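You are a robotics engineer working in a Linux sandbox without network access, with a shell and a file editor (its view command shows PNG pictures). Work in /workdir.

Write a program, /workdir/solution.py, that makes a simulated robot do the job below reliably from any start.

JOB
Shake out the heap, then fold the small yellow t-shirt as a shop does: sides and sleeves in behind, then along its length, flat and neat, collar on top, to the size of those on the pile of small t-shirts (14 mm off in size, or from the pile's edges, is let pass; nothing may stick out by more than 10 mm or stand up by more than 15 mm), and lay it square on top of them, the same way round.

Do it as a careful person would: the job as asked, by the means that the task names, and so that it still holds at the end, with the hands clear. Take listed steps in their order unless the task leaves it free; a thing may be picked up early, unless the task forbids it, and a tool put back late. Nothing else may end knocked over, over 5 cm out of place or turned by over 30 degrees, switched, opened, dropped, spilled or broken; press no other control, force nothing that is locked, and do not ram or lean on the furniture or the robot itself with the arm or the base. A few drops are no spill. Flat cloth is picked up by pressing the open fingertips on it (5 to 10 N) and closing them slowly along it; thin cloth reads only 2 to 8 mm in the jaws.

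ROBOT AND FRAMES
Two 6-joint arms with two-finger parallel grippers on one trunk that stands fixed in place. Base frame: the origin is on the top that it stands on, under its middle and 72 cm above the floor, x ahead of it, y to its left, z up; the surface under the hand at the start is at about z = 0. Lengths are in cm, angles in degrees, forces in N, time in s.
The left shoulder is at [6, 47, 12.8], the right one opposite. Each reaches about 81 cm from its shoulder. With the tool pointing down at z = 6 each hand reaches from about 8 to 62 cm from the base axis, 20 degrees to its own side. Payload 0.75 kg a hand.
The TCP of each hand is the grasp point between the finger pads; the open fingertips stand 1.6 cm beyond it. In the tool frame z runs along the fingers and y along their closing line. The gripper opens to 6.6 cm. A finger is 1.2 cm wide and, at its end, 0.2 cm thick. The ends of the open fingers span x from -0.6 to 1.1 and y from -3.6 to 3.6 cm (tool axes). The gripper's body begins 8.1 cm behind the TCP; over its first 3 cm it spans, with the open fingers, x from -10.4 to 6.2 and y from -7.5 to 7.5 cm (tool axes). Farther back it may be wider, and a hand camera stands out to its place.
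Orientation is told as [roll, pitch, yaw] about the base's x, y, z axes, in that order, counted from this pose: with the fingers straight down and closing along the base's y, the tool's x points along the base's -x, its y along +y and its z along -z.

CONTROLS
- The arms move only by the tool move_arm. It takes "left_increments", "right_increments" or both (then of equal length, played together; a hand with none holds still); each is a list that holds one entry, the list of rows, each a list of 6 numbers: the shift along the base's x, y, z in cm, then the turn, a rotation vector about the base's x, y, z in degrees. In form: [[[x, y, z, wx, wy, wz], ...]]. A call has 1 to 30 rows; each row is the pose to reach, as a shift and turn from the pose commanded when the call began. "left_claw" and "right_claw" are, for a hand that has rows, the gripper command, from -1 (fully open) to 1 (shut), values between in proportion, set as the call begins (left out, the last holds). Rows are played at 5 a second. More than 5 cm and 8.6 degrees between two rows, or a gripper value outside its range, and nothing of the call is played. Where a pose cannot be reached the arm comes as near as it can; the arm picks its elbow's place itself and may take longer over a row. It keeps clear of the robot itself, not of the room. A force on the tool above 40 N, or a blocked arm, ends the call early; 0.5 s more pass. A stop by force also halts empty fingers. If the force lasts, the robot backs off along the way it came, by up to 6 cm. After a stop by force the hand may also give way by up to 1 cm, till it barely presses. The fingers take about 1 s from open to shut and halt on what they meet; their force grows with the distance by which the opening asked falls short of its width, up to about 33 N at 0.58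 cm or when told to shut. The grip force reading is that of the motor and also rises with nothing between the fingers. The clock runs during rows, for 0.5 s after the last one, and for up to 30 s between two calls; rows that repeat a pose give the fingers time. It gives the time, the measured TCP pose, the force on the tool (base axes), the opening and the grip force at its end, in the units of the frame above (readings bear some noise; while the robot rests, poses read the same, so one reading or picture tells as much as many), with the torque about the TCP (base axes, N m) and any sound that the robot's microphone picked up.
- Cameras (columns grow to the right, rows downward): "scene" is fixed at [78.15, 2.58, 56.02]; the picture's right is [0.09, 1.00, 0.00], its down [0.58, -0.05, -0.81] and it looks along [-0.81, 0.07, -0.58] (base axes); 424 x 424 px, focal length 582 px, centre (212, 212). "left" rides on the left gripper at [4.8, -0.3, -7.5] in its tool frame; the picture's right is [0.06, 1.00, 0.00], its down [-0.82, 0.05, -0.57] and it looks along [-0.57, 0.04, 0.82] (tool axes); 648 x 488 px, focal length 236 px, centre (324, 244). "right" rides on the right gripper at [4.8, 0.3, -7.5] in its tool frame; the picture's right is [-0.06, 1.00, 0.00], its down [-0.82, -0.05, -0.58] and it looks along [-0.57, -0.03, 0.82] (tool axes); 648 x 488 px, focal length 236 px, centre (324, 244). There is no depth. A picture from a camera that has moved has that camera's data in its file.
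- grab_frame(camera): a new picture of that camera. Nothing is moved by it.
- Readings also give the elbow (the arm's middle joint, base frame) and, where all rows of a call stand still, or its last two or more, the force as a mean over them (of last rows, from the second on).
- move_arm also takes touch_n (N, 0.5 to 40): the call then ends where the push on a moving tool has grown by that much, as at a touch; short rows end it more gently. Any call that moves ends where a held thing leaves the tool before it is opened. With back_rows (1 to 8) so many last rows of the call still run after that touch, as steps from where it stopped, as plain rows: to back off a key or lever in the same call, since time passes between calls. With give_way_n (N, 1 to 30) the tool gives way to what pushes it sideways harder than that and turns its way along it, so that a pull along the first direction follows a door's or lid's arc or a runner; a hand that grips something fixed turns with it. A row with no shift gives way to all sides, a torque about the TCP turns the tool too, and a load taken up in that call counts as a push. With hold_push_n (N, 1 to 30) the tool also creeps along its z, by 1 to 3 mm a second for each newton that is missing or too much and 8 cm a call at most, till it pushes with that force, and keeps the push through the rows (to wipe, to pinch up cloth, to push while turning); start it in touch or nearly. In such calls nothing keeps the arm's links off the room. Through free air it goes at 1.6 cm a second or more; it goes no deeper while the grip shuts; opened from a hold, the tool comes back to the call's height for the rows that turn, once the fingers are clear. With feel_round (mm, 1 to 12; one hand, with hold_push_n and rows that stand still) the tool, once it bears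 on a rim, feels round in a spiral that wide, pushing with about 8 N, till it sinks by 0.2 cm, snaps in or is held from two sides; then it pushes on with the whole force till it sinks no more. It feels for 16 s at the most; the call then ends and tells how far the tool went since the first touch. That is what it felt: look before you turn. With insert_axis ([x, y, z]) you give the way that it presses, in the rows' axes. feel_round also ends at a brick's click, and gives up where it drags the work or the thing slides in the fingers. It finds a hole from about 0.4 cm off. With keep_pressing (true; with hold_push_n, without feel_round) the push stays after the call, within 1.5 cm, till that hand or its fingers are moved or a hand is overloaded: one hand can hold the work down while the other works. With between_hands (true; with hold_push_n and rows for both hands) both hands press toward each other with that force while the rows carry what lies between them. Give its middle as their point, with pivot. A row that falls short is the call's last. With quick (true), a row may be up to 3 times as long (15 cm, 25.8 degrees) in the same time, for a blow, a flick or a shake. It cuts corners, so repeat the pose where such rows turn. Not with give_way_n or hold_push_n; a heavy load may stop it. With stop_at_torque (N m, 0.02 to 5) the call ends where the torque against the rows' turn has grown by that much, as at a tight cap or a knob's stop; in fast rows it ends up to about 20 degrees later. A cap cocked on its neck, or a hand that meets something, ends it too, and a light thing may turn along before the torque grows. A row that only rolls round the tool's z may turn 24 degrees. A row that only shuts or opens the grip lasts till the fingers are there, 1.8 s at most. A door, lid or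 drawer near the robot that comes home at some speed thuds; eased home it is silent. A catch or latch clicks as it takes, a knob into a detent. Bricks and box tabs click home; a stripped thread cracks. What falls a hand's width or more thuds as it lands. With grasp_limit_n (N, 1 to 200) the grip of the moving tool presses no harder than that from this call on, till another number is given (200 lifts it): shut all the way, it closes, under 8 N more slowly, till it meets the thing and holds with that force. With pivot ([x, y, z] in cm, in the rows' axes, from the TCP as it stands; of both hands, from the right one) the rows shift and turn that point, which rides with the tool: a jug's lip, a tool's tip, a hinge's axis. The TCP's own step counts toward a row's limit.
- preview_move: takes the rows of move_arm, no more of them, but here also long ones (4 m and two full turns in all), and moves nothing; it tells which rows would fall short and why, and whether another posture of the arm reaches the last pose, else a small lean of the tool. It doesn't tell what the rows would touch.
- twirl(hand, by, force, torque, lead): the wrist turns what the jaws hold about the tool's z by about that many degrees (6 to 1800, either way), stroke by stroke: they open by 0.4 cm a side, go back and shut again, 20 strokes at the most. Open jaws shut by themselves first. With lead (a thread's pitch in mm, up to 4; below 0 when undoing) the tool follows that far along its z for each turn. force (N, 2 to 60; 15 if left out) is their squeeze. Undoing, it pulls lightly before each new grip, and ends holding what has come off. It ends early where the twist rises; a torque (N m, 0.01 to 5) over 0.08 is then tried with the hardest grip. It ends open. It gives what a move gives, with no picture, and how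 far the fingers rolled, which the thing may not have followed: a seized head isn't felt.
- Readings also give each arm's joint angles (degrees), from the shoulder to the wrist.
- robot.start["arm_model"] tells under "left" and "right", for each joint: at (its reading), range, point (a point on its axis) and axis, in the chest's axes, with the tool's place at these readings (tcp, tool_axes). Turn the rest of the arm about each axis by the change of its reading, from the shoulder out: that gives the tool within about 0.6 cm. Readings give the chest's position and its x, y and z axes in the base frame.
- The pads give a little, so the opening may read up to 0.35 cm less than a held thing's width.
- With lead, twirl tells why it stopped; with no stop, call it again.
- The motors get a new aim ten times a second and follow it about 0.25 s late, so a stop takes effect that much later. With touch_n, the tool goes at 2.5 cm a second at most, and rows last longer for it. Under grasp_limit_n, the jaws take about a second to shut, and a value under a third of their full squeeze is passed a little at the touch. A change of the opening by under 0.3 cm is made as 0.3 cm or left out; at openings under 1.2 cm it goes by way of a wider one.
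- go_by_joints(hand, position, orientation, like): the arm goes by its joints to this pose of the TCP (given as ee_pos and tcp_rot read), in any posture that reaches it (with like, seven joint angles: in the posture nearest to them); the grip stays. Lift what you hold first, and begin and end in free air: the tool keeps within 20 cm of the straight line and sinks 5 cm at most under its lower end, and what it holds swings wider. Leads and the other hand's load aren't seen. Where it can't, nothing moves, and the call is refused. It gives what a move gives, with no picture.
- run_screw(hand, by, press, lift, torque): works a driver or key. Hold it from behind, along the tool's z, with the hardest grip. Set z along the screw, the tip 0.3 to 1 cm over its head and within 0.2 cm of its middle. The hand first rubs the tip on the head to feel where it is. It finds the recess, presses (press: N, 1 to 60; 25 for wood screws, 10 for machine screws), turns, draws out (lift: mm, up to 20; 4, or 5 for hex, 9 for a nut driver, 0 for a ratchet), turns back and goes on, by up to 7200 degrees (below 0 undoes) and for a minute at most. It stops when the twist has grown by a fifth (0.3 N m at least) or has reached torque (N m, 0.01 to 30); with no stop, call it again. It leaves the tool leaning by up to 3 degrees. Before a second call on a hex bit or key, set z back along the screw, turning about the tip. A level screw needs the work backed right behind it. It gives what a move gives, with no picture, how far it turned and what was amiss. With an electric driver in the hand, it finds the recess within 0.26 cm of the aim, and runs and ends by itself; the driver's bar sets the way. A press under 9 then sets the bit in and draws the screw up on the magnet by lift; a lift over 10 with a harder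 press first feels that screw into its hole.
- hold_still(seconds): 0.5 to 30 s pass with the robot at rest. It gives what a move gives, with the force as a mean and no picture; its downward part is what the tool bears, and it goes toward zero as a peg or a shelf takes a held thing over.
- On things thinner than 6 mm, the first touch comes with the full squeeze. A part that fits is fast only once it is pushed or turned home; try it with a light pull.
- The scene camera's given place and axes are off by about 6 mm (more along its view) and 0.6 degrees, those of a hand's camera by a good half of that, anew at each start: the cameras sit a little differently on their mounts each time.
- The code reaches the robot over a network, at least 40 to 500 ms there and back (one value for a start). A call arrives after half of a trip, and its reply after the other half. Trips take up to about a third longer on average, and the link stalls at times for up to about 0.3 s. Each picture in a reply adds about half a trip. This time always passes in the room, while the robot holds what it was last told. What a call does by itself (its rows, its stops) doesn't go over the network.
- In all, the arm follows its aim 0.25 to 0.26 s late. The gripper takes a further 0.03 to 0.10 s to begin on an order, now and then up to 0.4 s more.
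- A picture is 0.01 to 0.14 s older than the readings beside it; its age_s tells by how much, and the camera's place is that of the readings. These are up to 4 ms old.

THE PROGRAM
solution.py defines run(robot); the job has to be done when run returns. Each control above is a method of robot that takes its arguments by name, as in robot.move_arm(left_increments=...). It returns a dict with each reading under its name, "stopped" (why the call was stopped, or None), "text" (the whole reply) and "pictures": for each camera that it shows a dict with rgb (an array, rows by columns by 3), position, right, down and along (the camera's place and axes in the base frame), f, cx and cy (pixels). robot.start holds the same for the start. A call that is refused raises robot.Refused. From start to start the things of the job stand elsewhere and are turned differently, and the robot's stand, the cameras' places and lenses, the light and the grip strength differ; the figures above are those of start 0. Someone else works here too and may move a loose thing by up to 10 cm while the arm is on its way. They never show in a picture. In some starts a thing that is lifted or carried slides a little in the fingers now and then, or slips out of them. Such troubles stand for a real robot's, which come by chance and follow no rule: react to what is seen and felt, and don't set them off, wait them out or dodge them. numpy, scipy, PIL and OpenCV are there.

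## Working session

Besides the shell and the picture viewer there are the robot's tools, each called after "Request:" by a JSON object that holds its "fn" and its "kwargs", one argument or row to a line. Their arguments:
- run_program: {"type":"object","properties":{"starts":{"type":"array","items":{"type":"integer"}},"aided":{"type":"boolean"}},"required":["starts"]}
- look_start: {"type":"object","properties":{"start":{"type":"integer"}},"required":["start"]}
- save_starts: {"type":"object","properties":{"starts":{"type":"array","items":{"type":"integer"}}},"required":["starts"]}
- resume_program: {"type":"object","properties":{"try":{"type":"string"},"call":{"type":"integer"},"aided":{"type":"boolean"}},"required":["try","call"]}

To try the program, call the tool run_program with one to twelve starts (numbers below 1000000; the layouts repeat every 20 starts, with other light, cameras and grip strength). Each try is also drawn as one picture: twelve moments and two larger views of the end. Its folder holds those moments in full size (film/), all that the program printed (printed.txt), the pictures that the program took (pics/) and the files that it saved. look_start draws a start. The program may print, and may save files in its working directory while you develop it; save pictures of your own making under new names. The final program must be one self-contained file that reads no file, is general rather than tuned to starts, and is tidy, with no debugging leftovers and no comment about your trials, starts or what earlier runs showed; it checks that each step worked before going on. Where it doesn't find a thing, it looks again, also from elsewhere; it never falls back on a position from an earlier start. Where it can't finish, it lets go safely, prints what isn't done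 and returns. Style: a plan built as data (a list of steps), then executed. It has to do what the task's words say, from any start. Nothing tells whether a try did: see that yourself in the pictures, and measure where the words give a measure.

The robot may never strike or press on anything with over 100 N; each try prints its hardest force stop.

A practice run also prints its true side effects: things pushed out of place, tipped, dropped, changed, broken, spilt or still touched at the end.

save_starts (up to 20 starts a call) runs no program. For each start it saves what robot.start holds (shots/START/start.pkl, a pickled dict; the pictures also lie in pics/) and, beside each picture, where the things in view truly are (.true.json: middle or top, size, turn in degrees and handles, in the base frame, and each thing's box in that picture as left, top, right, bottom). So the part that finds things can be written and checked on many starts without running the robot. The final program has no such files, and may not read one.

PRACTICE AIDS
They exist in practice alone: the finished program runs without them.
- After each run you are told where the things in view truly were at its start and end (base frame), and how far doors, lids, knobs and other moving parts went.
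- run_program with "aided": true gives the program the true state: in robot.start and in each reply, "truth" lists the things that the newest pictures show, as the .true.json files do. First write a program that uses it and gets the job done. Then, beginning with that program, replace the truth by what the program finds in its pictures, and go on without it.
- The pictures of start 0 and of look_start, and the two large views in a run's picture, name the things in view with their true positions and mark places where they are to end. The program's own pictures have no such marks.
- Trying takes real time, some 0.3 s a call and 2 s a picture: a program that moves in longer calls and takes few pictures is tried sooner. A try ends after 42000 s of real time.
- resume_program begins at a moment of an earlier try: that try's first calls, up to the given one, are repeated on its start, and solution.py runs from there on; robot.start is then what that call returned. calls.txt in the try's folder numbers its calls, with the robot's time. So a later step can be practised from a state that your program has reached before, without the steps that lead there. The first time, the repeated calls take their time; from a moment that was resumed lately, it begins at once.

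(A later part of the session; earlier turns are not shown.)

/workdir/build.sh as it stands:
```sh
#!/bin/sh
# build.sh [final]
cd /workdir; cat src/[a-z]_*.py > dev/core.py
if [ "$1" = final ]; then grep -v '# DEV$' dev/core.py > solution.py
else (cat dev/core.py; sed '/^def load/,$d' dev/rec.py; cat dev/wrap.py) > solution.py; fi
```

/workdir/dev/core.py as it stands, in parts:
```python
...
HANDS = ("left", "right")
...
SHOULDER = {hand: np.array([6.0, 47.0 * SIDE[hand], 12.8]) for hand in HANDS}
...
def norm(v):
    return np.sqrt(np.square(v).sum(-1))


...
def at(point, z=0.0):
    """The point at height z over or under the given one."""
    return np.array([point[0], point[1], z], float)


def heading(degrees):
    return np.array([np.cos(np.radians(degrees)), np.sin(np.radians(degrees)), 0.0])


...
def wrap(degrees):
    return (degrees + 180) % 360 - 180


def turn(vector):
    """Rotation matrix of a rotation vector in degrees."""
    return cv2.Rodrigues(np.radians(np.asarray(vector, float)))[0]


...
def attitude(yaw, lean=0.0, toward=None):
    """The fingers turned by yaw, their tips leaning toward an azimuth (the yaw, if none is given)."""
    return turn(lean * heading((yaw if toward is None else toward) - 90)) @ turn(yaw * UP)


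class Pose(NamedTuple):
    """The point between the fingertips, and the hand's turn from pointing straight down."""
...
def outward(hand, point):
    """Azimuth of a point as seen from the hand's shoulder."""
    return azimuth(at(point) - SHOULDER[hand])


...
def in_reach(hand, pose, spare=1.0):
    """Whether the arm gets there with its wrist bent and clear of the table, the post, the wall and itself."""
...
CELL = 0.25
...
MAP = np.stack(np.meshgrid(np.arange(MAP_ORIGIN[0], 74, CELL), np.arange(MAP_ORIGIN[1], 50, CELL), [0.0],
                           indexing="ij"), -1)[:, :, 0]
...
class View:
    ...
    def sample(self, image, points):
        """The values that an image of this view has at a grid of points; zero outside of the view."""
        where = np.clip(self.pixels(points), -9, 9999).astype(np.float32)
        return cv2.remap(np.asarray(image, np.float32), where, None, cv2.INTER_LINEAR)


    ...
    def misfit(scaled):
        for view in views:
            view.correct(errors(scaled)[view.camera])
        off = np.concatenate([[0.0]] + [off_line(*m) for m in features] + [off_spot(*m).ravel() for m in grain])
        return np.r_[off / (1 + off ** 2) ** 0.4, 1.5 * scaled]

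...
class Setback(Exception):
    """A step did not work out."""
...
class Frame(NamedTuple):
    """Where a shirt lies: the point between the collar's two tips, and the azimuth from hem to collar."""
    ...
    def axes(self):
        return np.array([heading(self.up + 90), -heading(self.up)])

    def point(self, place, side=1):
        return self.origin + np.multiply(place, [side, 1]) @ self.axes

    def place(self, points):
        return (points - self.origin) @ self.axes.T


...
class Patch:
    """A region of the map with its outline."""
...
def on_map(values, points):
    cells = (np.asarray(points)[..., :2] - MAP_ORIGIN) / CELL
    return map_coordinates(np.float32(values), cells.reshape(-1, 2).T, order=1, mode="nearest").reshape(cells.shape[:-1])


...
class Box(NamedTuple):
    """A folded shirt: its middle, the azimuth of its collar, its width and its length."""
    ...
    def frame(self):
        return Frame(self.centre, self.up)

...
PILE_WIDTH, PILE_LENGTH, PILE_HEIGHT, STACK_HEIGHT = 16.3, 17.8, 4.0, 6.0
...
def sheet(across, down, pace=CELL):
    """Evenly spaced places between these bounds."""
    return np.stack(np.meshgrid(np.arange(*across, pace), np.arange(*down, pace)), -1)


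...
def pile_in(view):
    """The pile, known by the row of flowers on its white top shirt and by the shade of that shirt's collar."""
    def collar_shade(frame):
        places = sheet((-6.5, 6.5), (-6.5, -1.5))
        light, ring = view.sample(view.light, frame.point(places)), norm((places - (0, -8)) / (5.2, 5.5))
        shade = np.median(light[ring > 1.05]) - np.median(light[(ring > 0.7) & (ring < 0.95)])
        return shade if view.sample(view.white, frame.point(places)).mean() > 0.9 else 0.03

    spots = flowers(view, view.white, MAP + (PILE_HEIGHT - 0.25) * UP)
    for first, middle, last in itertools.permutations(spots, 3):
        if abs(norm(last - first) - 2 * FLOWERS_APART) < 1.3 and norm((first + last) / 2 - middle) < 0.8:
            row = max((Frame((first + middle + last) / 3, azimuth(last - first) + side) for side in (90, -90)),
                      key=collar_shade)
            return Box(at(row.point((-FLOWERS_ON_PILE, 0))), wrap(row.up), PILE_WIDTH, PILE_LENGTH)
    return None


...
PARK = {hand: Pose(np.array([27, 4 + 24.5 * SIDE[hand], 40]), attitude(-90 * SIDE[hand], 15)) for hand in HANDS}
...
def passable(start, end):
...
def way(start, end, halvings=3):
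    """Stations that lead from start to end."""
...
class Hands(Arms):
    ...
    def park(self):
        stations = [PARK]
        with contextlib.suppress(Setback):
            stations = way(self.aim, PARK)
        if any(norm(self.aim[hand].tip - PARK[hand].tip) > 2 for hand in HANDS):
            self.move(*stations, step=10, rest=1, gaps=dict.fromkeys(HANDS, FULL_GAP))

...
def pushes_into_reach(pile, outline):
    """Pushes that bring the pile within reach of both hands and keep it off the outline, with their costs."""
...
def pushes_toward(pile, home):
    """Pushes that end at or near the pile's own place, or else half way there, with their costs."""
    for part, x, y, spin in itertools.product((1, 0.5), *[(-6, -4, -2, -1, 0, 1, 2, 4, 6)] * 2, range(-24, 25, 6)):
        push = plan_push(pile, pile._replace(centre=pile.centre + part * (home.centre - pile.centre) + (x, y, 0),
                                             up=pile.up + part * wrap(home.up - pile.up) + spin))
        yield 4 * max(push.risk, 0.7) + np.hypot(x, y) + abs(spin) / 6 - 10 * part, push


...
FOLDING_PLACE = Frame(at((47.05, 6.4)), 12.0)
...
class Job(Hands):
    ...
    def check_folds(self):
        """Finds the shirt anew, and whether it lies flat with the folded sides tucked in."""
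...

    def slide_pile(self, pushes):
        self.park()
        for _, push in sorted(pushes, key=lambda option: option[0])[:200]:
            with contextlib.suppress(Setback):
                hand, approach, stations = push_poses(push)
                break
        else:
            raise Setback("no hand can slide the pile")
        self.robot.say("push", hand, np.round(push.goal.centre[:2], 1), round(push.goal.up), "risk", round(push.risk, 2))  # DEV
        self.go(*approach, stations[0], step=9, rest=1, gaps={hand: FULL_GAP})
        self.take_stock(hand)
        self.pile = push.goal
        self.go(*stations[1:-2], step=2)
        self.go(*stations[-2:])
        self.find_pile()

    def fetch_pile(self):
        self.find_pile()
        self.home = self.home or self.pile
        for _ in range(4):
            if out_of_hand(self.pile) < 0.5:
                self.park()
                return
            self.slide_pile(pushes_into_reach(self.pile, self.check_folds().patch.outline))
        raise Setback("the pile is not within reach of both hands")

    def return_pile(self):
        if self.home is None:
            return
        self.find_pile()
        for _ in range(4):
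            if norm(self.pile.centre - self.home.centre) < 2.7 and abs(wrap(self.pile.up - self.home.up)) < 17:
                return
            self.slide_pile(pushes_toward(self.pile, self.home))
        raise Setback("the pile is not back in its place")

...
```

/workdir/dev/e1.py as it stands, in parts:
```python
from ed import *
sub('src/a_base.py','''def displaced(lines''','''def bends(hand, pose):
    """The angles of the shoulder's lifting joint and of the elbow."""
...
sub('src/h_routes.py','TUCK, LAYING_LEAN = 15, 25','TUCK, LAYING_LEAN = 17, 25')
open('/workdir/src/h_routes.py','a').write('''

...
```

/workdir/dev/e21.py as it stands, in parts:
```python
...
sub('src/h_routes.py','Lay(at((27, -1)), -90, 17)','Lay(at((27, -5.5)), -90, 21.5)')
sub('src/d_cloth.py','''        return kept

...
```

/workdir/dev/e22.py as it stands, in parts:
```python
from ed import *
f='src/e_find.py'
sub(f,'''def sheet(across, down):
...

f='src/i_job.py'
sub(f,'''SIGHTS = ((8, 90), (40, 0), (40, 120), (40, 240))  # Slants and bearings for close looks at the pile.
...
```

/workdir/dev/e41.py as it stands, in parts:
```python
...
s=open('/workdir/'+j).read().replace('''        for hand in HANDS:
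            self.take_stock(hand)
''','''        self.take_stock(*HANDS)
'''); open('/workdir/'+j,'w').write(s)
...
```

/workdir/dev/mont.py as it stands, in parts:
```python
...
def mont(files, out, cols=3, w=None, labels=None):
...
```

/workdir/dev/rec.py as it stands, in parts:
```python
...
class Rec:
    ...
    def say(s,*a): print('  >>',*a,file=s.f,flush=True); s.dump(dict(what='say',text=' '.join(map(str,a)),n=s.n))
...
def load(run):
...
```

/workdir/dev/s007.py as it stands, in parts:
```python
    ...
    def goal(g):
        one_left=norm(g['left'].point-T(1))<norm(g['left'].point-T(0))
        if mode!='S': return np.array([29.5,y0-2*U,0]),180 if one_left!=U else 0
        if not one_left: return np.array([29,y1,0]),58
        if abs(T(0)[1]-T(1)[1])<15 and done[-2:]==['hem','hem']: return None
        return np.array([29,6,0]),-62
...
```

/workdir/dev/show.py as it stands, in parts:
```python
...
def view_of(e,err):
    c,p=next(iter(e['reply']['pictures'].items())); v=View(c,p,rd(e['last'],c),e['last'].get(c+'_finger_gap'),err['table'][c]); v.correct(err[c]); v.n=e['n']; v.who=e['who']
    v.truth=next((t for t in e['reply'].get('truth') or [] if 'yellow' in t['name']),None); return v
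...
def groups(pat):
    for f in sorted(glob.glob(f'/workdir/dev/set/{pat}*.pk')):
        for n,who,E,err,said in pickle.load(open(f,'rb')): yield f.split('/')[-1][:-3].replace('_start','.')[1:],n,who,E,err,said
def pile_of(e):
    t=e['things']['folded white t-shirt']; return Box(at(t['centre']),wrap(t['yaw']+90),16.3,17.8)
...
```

```bash
cd /workdir && cat dev/t57.py; cat dev/show.py | head -60
```

```text
from show import *
ims=[];labs=[]
def shade(view,frame):
    places = sheet((-6.5, 6.5), (-6.5, -1.5))
    light, ring = view.sample(view.light, frame.point(places)), norm((places - (0, -8)) / (5.2, 5.5))
    return np.median(light[ring > 1.05]) - np.median(light[(ring > 0.7) & (ring < 0.95)]), view.sample(view.white, frame.point(places)).mean()
seen=set()
for name,n,who,E,err,said in groups('018'):
    if ('find_pile' in who or 'look_over' in who):
        for e in E:
            if 'folded white t-shirt' not in e['things']: continue
            v=view_of(e,err); p=pile_in(v); P=pile_of(e)
            if not p: continue
            F=Frame(at(P.frame.point((0.5,0)),3.75),P.up)
            a,b=shade(v,F),shade(v,F._replace(up=F.up+180))
            bad=bool(abs(wrap(p.up-P.up))>30)
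            if bad or (name,who) not in seen and 'fetch' not in who and 'return' not in who and 'clear' not in who:
                print(name,n,who[:30],v.camera,np.round([a,b],2).tolist(),'BAD'*bad)
                if bad or 'find_pile' in who: ims.append(crop(v,P.frame,3.75,12,12)); labs.append(f'{name}#{v.n}'+' BAD'*bad)
            if 'find_pile' in who: seen.add((name,who))
mont(ims,'/workdir/view/a.jpg',5,288,labs)
from core import *; from rec import load; from mont import mont
import ast, sys
def rd(last,h):
    a=Arms.__new__(Arms); a.state=last; return a.reading(h) if h in HANDS else None
def errors_of(log):
    t=[e['text'] for e in log if e['what']=='say' and e['text'].startswith('cal')]
    return {'table':{c:View('scene',p).table_colour for c,p in log[0]['reply']['pictures'].items()},**{k:np.array(v) for k,v in ast.literal_eval(t[-1][t[-1].rindex('{'):]).items()}}
def view_of(e,err):
    c,p=next(iter(e['reply']['pictures'].items())); v=View(c,p,rd(e['last'],c),e['last'].get(c+'_finger_gap'),err['table'][c]); v.correct(err[c]); v.n=e['n']; v.who=e['who']
    v.truth=next((t for t in e['reply'].get('truth') or [] if 'yellow' in t['name']),None); return v
def looks(log,who=''): return [e for e in log if e['what']=='grab_frame' and who in e['who']]
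def top(v,c=(32,4),half=28,s=7,z=0.3):
    X,Y=np.meshgrid(c[0]+half-np.arange(2*half*s)/s,c[1]+half-np.arange(2*half*s)/s,indexing='ij')
    im=np.ascontiguousarray(v.sample(v.rgb[...,::-1],np.stack([X,Y,0*X+z],-1)).astype(np.uint8))
    px=lambda p:(int(round((c[1]+half-p[1])*s)),int(round((c[0]+half-p[0])*s)))
    if getattr(v,'truth',None):
        for p,col in zip(v.truth['own_corners']+[v.truth['neck']],[(0,0,255),(255,0,0),(0,160,0),(255,0,255),(0,0,0)]): cv2.circle(im,px(v.spots(v.pixels(np.array(p)),z)),2,col,-1)
    return im,px
def draw(C,M=None,c=(32,4),half=28,s=7,ends=True):
    ims=[top(v,c,half,s,C.z) for v in C.views[-2:]]; px=ims[0][1]
    X,Y=np.meshgrid(c[0]+half-np.arange(2*half*s)/s,c[1]+half-np.arange(2*half*s)/s,indexing='ij'); G=np.stack([X,Y,0*X+C.z],-1)
    W=[v.sample(v.open_pixels(),G)*1e6/(1+norm(G-v.place))+1e-9 for v in C.views[-2:]]
    im=np.ascontiguousarray(np.where((W[0]>=W[-1])[...,None],ims[0][0],ims[-1][0]))
    if M is not None:
        for p,w in zip(M.frame.point(M.PLACES)[::2],M.support[::2]): cv2.circle(im,px(p),1,(0,255,0) if w>.6 else (0,0,255),-1)
    if ends:
        for e in C.loose_ends():
            cv2.line(im,px(e.point),px(e.point+2*e.inward),(255,0,0),1); cv2.putText(im,f'{e.worth*10:.0f}',px(e.point-2*e.inward),0,.4,(255,255,255),1)
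    return im
def surveys(log,who='survey'):
    err=errors_of(log); L=looks(log,who); out=[]
    for e in L:
        if out and out[-1][-1].n==e['n']-1: out[-1].append(view_of(e,err))
        else: out.append([view_of(e,err)])
    return out
if __name__=='__main__':
    who,cam,cols=sys.argv[1],sys.argv[2],int(sys.argv[3]); ims=[];labs=[]
    for run in sys.argv[4:]:
        log=load(run); err=errors_of(log)
        for e in looks(log,who):
            if cam not in e['args']['camera']: continue
            v=view_of(e,err); ims.append(top(v)[0]); labs.append(f"{run[9:]} #{v.n}")
    mont(ims,'/workdir/view/a.jpg',cols,min(392,1900//cols),labs)
import pickle,glob
def groups(pat):
    for f in sorted(glob.glob(f'/workdir/dev/set/{pat}*.pk')):
        for n,who,E,err,said in pickle.load(open(f,'rb')): yield f.split('/')[-1][:-3].replace('_start','.')[1:],n,who,E,err,said
def pile_of(e):
    t=e['things']['folded white t-shirt']; return Box(at(t['centre']),wrap(t['yaw']+90),16.3,17.8)
def crop(v,F,z,half=14,s=10,image=None):
    a,d=np.meshgrid(half-np.arange(2*half*s)/s,-half+np.arange(2*half*s)/s); G=F.point(np.stack([a,d],-1))+z*UP
    return np.ascontiguousarray(np.clip(v.sample(v.rgb[...,::-1] if image is None else image,G),0,255).astype(np.uint8))
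```

View /workdir/view/a.jpg

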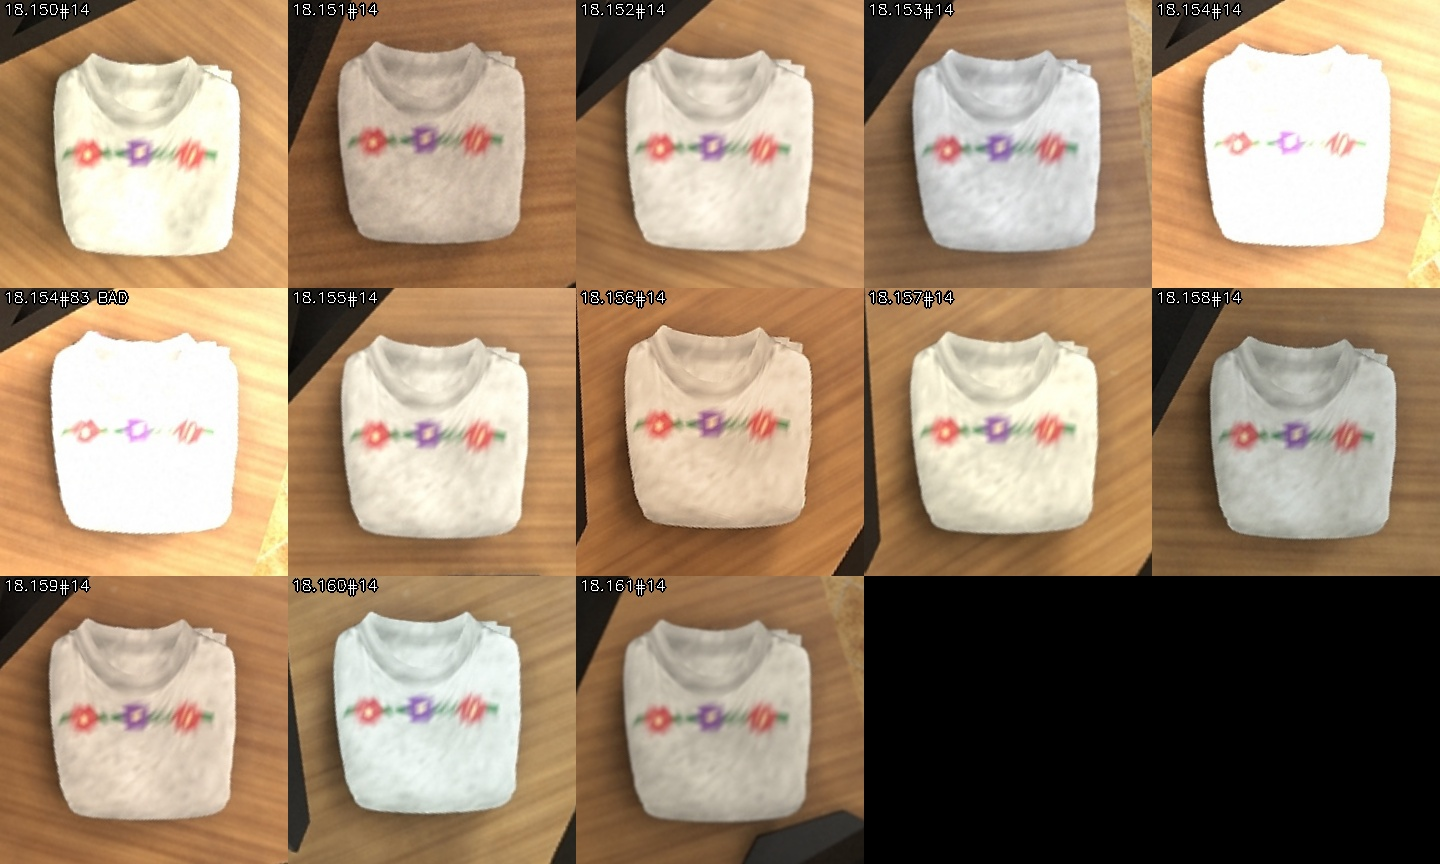

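```bash
cd /workdir/dev && cat > t59.py <<'EOF'
from show import *
def cues(view,frame):
    places = sheet((-6.5, 6.5), (-6.5, -1.5))
    light, ring = view.sample(view.light, frame.point(places)), norm((places - (0, -8)) / (5.2, 5.5))
    tips, nape = (view.sample(view.white, frame.point(np.stack(np.meshgrid(across, np.arange(-11, -6, CELL)), -1))).sum(0).mean() * CELL for across in ((-4.2, -3.8, 3.8, 4.2), (-2., -1, 1, 2)))
    return np.median(light[ring > 1.05]) - np.median(light[(ring > 0.7) & (ring < 0.95)]), view.sample(view.white, frame.point(places)).mean(), tips-nape
R=[]
for pat in ('016','017','018'):
  for name,n,who,E,err,said in groups(pat):
    if ('find_pile' in who or 'look_over' in who):
        for e in E:
            if 'folded white t-shirt' not in e['things']: continue
            v=view_of(e,err); p=pile_in(v); P=pile_of(e)
            if not p or norm(p.centre-P.centre)>3: continue
            u=p.up if abs(wrap(p.up-P.up))<90 else p.up+180
            F=Frame(at(p.frame.point((0.5,0)),3.75),u)
            a,b=cues(v,F),cues(v,F._replace(up=F.up+180))
            R.append(('find_pile' in who,*a,*b))
            if a[0]+.08*a[2]-b[0]-.08*b[2]<0.08: print(name,n,who[:30],v.camera,np.round([a,b],2).tolist())
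R=np.array(R,float)
for k in (1,0):
    r=R[R[:,0]==k]; print(k,len(r)); print(np.round(np.percentile(r[:,1:],[0,5,50,95,100],axis=0),2))
EOF
OMP_NUM_THREADS=1 timeout 550 python3 t59.py
```

```text
18.154 2 look_over/look right [[-0.0, 0.9599999785423279, 0.6600000262260437], [-0.0, 0.9900000095367432, -0.20000000298023224]]
18.154 14 look_over/find_pile/look_from/ right [[0.0, 1.0, 0.5400000214576721], [0.0, 0.9900000095367432, -0.1599999964237213]]
18.154 83 fetch_pile/find_pile/look_from right [[0.0, 1.0, 0.5799999833106995], [0.0, 0.9900000095367432, -0.2199999988079071]]
18.154 93 fetch_pile/slide_pile/find_pil right [[0.019999999552965164, 1.0, 0.5199999809265137], [-0.0, 0.9900000095367432, -0.20999999344348907]]
18.159 2 look_over/look left [[0.07999999821186066, 1.0, -0.36000001430511475], [-0.029999999329447746, 1.0, 0.03999999910593033]]
18.160 2 look_over/look left [[0.03999999910593033, 0.9900000095367432, -0.25], [-0.019999999552965164, 1.0, -0.20000000298023224]]
18.160 2 look_over/look left [[0.03999999910593033, 0.9900000095367432, 0.029999999329447746], [-0.009999999776482582, 1.0, -0.18000000715255737]]
1 98
[[ 0.    1.    0.34 -0.07  0.99 -0.23]
 [ 0.08  1.    0.46 -0.05  0.99 -0.22]
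 [ 0.12  1.    0.62 -0.03  0.99 -0.16]
 [ 0.14  1.    0.68 -0.01  0.99 -0.12]
 [ 0.15  1.    0.71  0.    0.99 -0.09]]
0 28
[[-0.    0.42 -1.   -0.08  0.94 -0.45]
 [ 0.04  0.85 -0.36 -0.06  0.96 -0.4 ]
 [ 0.09  1.    0.49 -0.02  0.99 -0.17]
 [ 0.14  1.    0.65 -0.01  1.    0.  ]
 [ 1.39  1.    0.67 -0.    1.    0.1 ]]
```

```bash
cd /workdir && cat dev/ed.py; cp -r src /tmp/src_018 && cat > src/g_push.py <<'EOF'


# ---------------------------------------------------------------- sliding the pile

PUSH_HEIGHT, TURN_DRAG, PUSH_TWIST = 1.3, 27.0, 4.5
# The arcs to choose from: by how many quarter turns they set out from the collar's direction, their length, their turn.
ARCS = np.array([arc for arc in itertools.product(range(4), np.arange(2.5, 32, 1.25), range(-50, 51, 5))
                 if abs(arc[2]) < 4.5 * arc[1]])
EFFORTS = 1 + ARCS[:, 1] / 40 + (ARCS[:, 2] / ARCS[:, 1] / 6) ** 2
RIM = [(across * PILE_WIDTH / 2, down * PILE_LENGTH / 2) for across, down in itertools.product((-1, 0, 1), repeat=2)]


class Push(NamedTuple):
    """Two fingertips, held square to one side of the pile, slide it along an arc."""
    pile: Box
    quarter: int
    length: float
    spin: float

    def after(self, part=1.0):
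        """The pile after so much of the way. Takes many arcs at once."""
        chord = part * self.length * np.sinc(part * self.spin / 360)
        course = heading(self.pile.up + 90 * self.quarter + part * self.spin / 2)
        return self.pile._replace(centre=self.pile.centre + (chord * course.T).T, up=self.pile.up + part * self.spin)

    def touch(self, part, back):
        """Where the fingertips stand when they are so far back from the pile, and the azimuth in which they face it."""
        pile = self.after(part)
        facing, depth = pile.up + 90 * self.quarter, pile.width if self.quarter % 2 else pile.length
        lever = TURN_DRAG * np.radians(self.spin) / self.length
        return pile.centre - (depth / 2 + back) * heading(facing) + lever * heading(facing - 90), facing


def push_poses(push):
    """A hand and its poses: high before the pile, low before it, along the arc, back from it and high again."""
    for lean, hand, flip in itertools.product((22, 15, 8), HANDS[::-1], (0, 180)):
        def pose(part, back, z):
            tip, facing = push.touch(part, back)
            twist = PUSH_TWIST * np.sin(np.radians(facing - outward(hand, tip)))
            return Pose(at(tip, z), attitude(facing + flip - twist, lean, facing))

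        poses = [pose(0, 3.5, 13), pose(0, 3, 4), pose(0, 2.5, PUSH_HEIGHT),
                 *(pose(part, -0.3, PUSH_HEIGHT) for part in np.linspace(0, 1, 7)), pose(1, 2.5, 1.5), pose(1, 5, 13)]
        if all(in_reach(hand, p) for p in poses) and all(passable({hand: a}, {hand: b}) for a, b in zip(poses, poses[1:])):
            with contextlib.suppress(Setback):
                way(PARK, {hand: poses[-1]})
                return hand, way(PARK, {hand: poses[0]}), [{hand: p} for p in poses[1:]]
    return None


def room_for(pile, shirt):
    """How far the pile stays from the patch of the shirt on the table, if there is one."""
    return -np.max([on_map(shirt.depth, pile.frame.point(place)) for place in RIM], 0) if shirt else np.inf


def next_push(pile, misfit, shirt=None):
    """The first of the one or two pushes that do most against the misfit (a function of piles) with the least effort."""
    def costs(pile):
        ends = Push(pile, *ARCS.T).after()
        free = (abs(ends.centre[:, :2] - (29.5, -30)) < (7.5, 19)).all(1) & (room_for(ends, shirt) > 2.5)
        return np.where(free, EFFORTS + misfit(ends), np.inf)

    def possible(push):
        return (not shirt or on_map(shirt.depth, push.touch(0, 3)[0]) < -1) and push_poses(push)

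    plans, direct = [], costs(pile)
    for k in np.flatnonzero(np.isfinite(direct)):
        first = Push(pile, *ARCS[k])
        then = EFFORTS[k] + costs(first.after()).reshape(4, -1)
        plans += [(direct[k], first)] + [(side.min(), first, Push(first.after(), *arcs[side.argmin()]))
                                         for side, arcs in zip(then, np.split(ARCS, 4))]
    for _, *pushes in sorted(plans, key=lambda plan: plan[0])[:1500]:
        if all(map(possible, pushes)):
            return pushes[0]
    raise Setback("no hand can slide the pile")


def out_of_hand(pile):
    """By how much the pile stands too far for the left hand, or too near to the trunk for the right one."""
    stretch = np.maximum(*(norm(pile.frame.point((4.5, down)) - at(SHOULDER["left"])) for down in (-9, 9.5)))
    return np.maximum(stretch - 68.3, 2 * (21 - pile.frame.point((-5.8, 9.5))[..., 0]))


def unhandiness(pile):
    """How ill the pile stands for laying the shirt on it."""
    beyond = out_of_hand(pile)
    return (np.maximum(beyond, -2.5) / 2 + 3 * (beyond > 0) + np.maximum(pile.centre[..., 0] - 31, 0) / 15
            + (wrap(pile.up - 18) / 22) ** 4)


def displacement(pile, home):
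    """How far the pile is out of its place; under 1 it is back."""
    return np.hypot(norm(pile.centre - home.centre) / 2.8, wrap(pile.up - home.up) / 18)
EOF
python3 - <<'EOF'
import sys; sys.path.insert(0,'/workdir/dev')
import re
def sub(f,a,b):
    p='/workdir/src/'+f; s=open(p).read(); assert s.count(a)==1,(f,a,s.count(a)); open(p,'w').write(s.replace(a,b))
sub('a_base.py','''    return np.array([np.cos(np.radians(degrees)), np.sin(np.radians(degrees)), 0.0])''','''    angle = np.radians(degrees)
    return np.array([np.cos(angle), np.sin(angle), 0 * angle]).T''')
sub('d_cloth.py','''        return np.array([heading(self.up + 90), -heading(self.up)])''','''        return np.stack([heading(self.up + 90), -heading(self.up)], -2)''')
sub('e_find.py','''    """The pile, known by the row of flowers on its white top shirt and by the shade of that shirt's collar."""
    def collar_shade(frame):
        places = sheet((-6.5, 6.5), (-6.5, -1.5))
        light, ring = view.sample(view.light, frame.point(places)), norm((places - (0, -8)) / (5.2, 5.5))
        shade = np.median(light[ring > 1.05]) - np.median(light[(ring > 0.7) & (ring < 0.95)])
        return shade if view.sample(view.white, frame.point(places)).mean() > 0.9 else 0.03
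''','''    """The pile, known by the row of flowers on its white top shirt and by that shirt's collar."""
    def collar_likeness(frame):
        """The collar is a darker ring, and its tips stand out beyond the nape."""
        places = sheet((-6.5, 6.5), (-6.5, -1.5))
        light, ring = view.sample(view.light, frame.point(places)), norm((places - (0, -8)) / (5.2, 5.5))
        shade = np.median(light[ring > 1.05]) - np.median(light[(ring > 0.7) & (ring < 0.95)])
        left, nape, right = (5 * view.sample(view.white, frame.point(sheet(across, (-11, -6)))).mean()
                             for across in ((3.6, 4.5), (-2, 2), (-4.4, -3.5)))
        notch = min((left + right) / 2 - nape, 1)
        return shade + notch / 10 if view.sample(view.white, frame.point(places)).mean() > 0.9 else 0.02
''')
sub('e_find.py','key=collar_shade','key=collar_likeness')
sub('i_job.py','''    def slide_pile(self, pushes):
        self.park()
        for _, push in sorted(pushes, key=lambda option: option[0])[:200]:
            with contextlib.suppress(Setback):
                hand, approach, stations = push_poses(push)
                break
        else:
            raise Setback("no hand can slide the pile")
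        self.robot.say("push", hand, np.round(push.goal.centre[:2], 1), round(push.goal.up), "risk", round(push.risk, 2))  # DEV
''','''    def slide_pile(self, misfit, shirt=None):
        self.park()
        push = next_push(self.pile, misfit, shirt)
        hand, approach, stations = push_poses(push)
        self.robot.say("push", hand, np.round(push.after().centre[:2], 1), round(push.after().up), "arc", [float(a) for a in push[1:]])  # DEV
''')
sub('i_job.py','self.pile = push.goal','self.pile = push.after()')
sub('i_job.py','''self.slide_pile(pushes_into_reach(self.pile, self.check_folds().patch.outline))''','''self.slide_pile(unhandiness, self.check_folds().patch)''')
sub('i_job.py','''            if norm(self.pile.centre - self.home.centre) < 2.7 and abs(wrap(self.pile.up - self.home.up)) < 17:
                return
            self.slide_pile(pushes_toward(self.pile, self.home))''','''            if displacement(self.pile, self.home) < 1:
                return
            self.slide_pile(lambda pile: 2.5 * displacement(pile, self.home))''')
EOF
./build.sh; cat > dev/t60.py <<'EOF'
from core import *; import time,sys,json,glob
rng=np.random.default_rng(int(sys.argv[1]))
P=[(29,-26.8,-22),(27.6,-42.1,-17),(33.8,-41.1,15),(28,-32.2,-7),(27.2,-47.7,6),(28.9,-29,32),(30,-31.6,31),(25.7,-41.2,18),(30.1,-40.9,12),(31.1,-24.8,-37),(36.2,-32.7,37),(36.9,-30.6,-6),(29.1,-32.9,19),(36.2,-42.6,-7),(36.5,-41.6,17),(29.2,-41,-1),(33.6,-31.3,-31),(35.3,-25.9,-32),(34.7,-31.8,1),(29.1,-35.2,16)]
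F=Frame(FOLDING_PLACE.point((1.5,0)),FOLDING_PLACE.up); pl=F.place(MAP)
shirt=Patch((abs(pl[...,0])<7.8)&(pl[...,1]>0)&(pl[...,1]<35),np.ones(MAP.shape[:2],bool))
def do(p):
    q=p._replace(length=p.length+rng.normal(0,.6),spin=p.spin*(1 if rng.random()>.1 else .65)+rng.normal(0,3)).after()
    return q._replace(centre=q.centre+at(rng.normal(0,.4,2)))
f=lambda b:'(%.0f %.0f %.0f)'%(*b.centre[:2],b.up)
for n in map(int,sys.argv[2:]):
    x,y,u=P[n%20]; home=pile=Box(at((x,y)),u,16.3,17.8); s='%d '%n+f(home); t=time.time(); k=0
    try:
        while out_of_hand(pile)>=.5 and k<6:
            p=next_push(pile,unhandiness,shirt); pile=do(p); k+=1; s+=' %s%d/%.0f/%.0f>'%(push_poses(p)[0][0],*p[1:])+f(p.after())+f(pile)
        s+=' room %.1f oh %.1f ||'%(room_for(pile,shirt),out_of_hand(pile))
        while displacement(pile,home)>=1 and k<12:
            p=next_push(pile,lambda b:2.5*displacement(b,home)); pile=do(p); k+=1; s+=' %s%d/%.0f/%.0f>'%(push_poses(p)[0][0],*p[1:])+f(pile)
    except Setback as e: s+=str(e)
    print(s,'%.0fs'%((time.time()-t)/max(k,1)),flush=True)
EOF
cd dev; (OMP_NUM_THREADS=1 timeout 550 python3 t60.py 1 0 1 2 3 4 5 6 7 8 9 > /tmp/a.txt 2>&1 &  OMP_NUM_THREADS=1 timeout 550 python3 t60.py 2 10 11 12 13 14 15 16 17 18 19 > /tmp/b.txt 2>&1; wait); cat /tmp/a.txt /tmp/b.txt
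```

```text
def sub(p,a,b):
    p='/workdir/'+p; s=open(p).read(); assert s.count(a)==1,(p,s.count(a),a); open(p,'w').write(s.replace(a,b))
def cut(p,a,b,new):
    p='/workdir/'+p; s=open(p).read(); i=s.index(a); j=s.index(b,i) if b else len(s); open(p,'w').write(s[:i]+new+s[j:])
0 (29 -27 -22) r1/11/40>(29 -16 18)(29 -15 19) room 1.8 oh -1.4 || r3/11/-40>(29 -26 -19) 1s
1 (28 -42 -17) r1/26/20>(31 -16 3)(31 -16 1) room 2.9 oh -0.3 || r3/26/-20>(26 -43 -20) 1s
2 (34 -41 15) r1/12/-10>(32 -29 5)(32 -30 9) r1/11/10>(29 -19 19)(29 -20 18) room 6.8 oh -0.9 || r3/21/-10>(35 -42 6) 1s
3 (28 -32 -7) r1/15/20>(27 -17 13)(28 -17 8) r0/2/5>(30 -16 13)(29 -17 13) room 4.1 oh -0.6 || r3/16/-20>(30 -32 -9) 1s
4 (27 -48 6) r1/29/5>(23 -19 11)(22 -19 13) r0/9/5>(31 -16 18)(29 -17 18) room 3.6 oh -2.5 || r3/16/-40>(28 -33 -25) r3/15/35>(26 -47 12) 1s
5 (29 -29 32) r0/5/-5>(33 -27 27)(34 -26 25) r1/10/-5>(30 -17 20)(31 -16 15) room 3.9 oh -3.1 || r2/8/10>(23 -19 20) r3/12/15>(29 -30 35) 1s
6 (30 -32 31) r0/5/-5>(34 -29 26)(35 -29 26) r1/11/-5>(30 -18 21)(30 -19 21) room 5.9 oh -1.4 || r2/6/5>(25 -21 25) r3/11/5>(31 -32 26) 1s
7 (26 -41 18) r1/22/-20>(23 -19 -2)(23 -19 -3) r0/8/25>(30 -18 22)(30 -18 24) room 3.9 oh -2.4 || r3/22/-25>(33 -40 -9) r2/8/30>(26 -41 23) 1s
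8 (30 -41 12) r1/22/0>(25 -19 12)(26 -19 11) r0/5/10>(31 -18 21)(30 -18 18) room 5.4 oh -2.0 || r2/6/0>(25 -20 18) r3/21/-5>(31 -41 14) 1s
9 (31 -25 -37) r1/11/50>(33 -14 13)(33 -14 10) room 2.1 oh -2.9 || r3/12/-40>(30 -27 -30) 1s
10 (36 -33 37) r1/15/-20>(29 -19 17)(29 -19 16) room 5.4 oh 0.0 || r3/16/25>(37 -33 43) 1s
11 (37 -31 -6) r1/15/30>(35 -16 24)(34 -15 23) room 2.3 oh -3.6 || r3/16/-30>(36 -31 -9) 1s
12 (29 -33 19) r0/5/0>(34 -31 19)(34 -31 20) r1/15/0>(29 -17 20)(29 -17 15) room 4.5 oh -0.9 || r2/5/0>(24 -19 18) r3/15/0>(29 -33 21) 1s
13 (36 -43 -7) r1/26/30>(33 -17 23)(33 -17 21) room 4.0 oh -2.6 || r3/26/-25>(37 -43 -0) 1s
14 (36 -42 17) r1/25/-5>(30 -17 12)(30 -17 12) room 4.6 oh -2.4 || r3/25/5>(37 -42 18) 1s
15 (29 -41 -1) r1/24/15>(27 -17 14)(27 -17 13) r0/4/0>(30 -16 13)(30 -16 6) room 3.2 oh -0.5 || r3/25/-15>(29 -42 -11) 1s
16 (34 -31 -31) r1/16/50>(35 -16 19)(35 -16 24) room 3.3 oh -2.7 || r3/15/-50>(35 -31 -23) 1s
17 (35 -26 -32) r1/11/50>(37 -15 18)(37 -15 19) room 3.8 oh -1.1 || r3/11/-50>(37 -28 -13) r2/2/-10>(35 -27 -26) 1s
18 (35 -32 1) r1/15/20>(32 -17 21)(32 -18 22) room 4.7 oh -2.1 || r3/14/-20>(36 -33 1) 1s
19 (29 -35 16) r1/16/0>(25 -20 16)(24 -19 17) r0/6/5>(29 -17 22)(30 -16 27) room 2.1 oh -3.3 || r2/8/0>(24 -19 27) r3/18/-15>(28 -36 10) 1s
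```

```bash
cd /workdir && python3 - <<'EOF'
import json,glob
for n in (10,11,17):
  for f in sorted(glob.glob(f'/workdir/shots/{n}/pics/*right*.true.json')):
    for t in json.load(open(f))['things']: print(n,{k:v for k,v in t.items() if k in('name','centre','size','yaw','top_z')})
EOF
cd dev; cat > t61.py <<'EOF'
from show import *
ims=[]
for name,n,who,E,err,said in groups('018_start15[01]'):
    if 'look_over' in who:
        for e in E:
            v=view_of(e,err)
            if v.camera=='right': ims.append(np.ascontiguousarray(v.rgb[...,::-1]))
mont(ims[:6],'/workdir/view/a.jpg',3,600)
EOF
OMP_NUM_THREADS=1 python3 t61.py
```

```text
10 {'name': 'small yellow t-shirt', 'centre': [35.4, 7.5, 2.1], 'top_z': 6.2}
10 {'name': 'folded white t-shirt', 'centre': [36.2, -32.7, 3.0], 'size': [16.3, 17.8, 2.0], 'yaw': -53.0}
10 {'name': 'folded pink t-shirt', 'centre': [36.6, -32.8, 1.0], 'size': [16.3, 17.8, 2.0], 'yaw': -55.0}
11 {'name': 'small yellow t-shirt', 'centre': [35.3, 7.4, 2.1], 'top_z': 6.2}
11 {'name': 'folded white t-shirt', 'centre': [36.9, -30.6, 3.0], 'size': [16.3, 17.8, 2.0], 'yaw': -96.0}
11 {'name': 'folded pink t-shirt', 'centre': [37.1, -30.9, 1.0], 'size': [16.3, 17.8, 2.0], 'yaw': -97.0}
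11 {'name': 'glass cloth', 'centre': [74.2, 21.5, 16.1], 'top_z': 27.1}
11 {'name': 'lowest towel arm', 'centre': [76.5, 24.4, 26.0]}
17 {'name': 'small yellow t-shirt', 'centre': [35.3, 7.5, 2.1], 'top_z': 6.2}
17 {'name': 'folded white t-shirt', 'centre': [35.3, -25.9, 3.0], 'size': [16.3, 17.8, 2.0], 'yaw': -122.0}
17 {'name': 'folded pink t-shirt', 'centre': [35.4, -26.3, 1.0], 'size': [16.3, 17.8, 2.0], 'yaw': -123.0}
17 {'name': 'top towel arm', 'centre': [71.7, 31.3, 35.0]}
17 {'name': 'glass cloth', 'centre': [74.2, 21.5, 16.1], 'top_z': 27.1}
```

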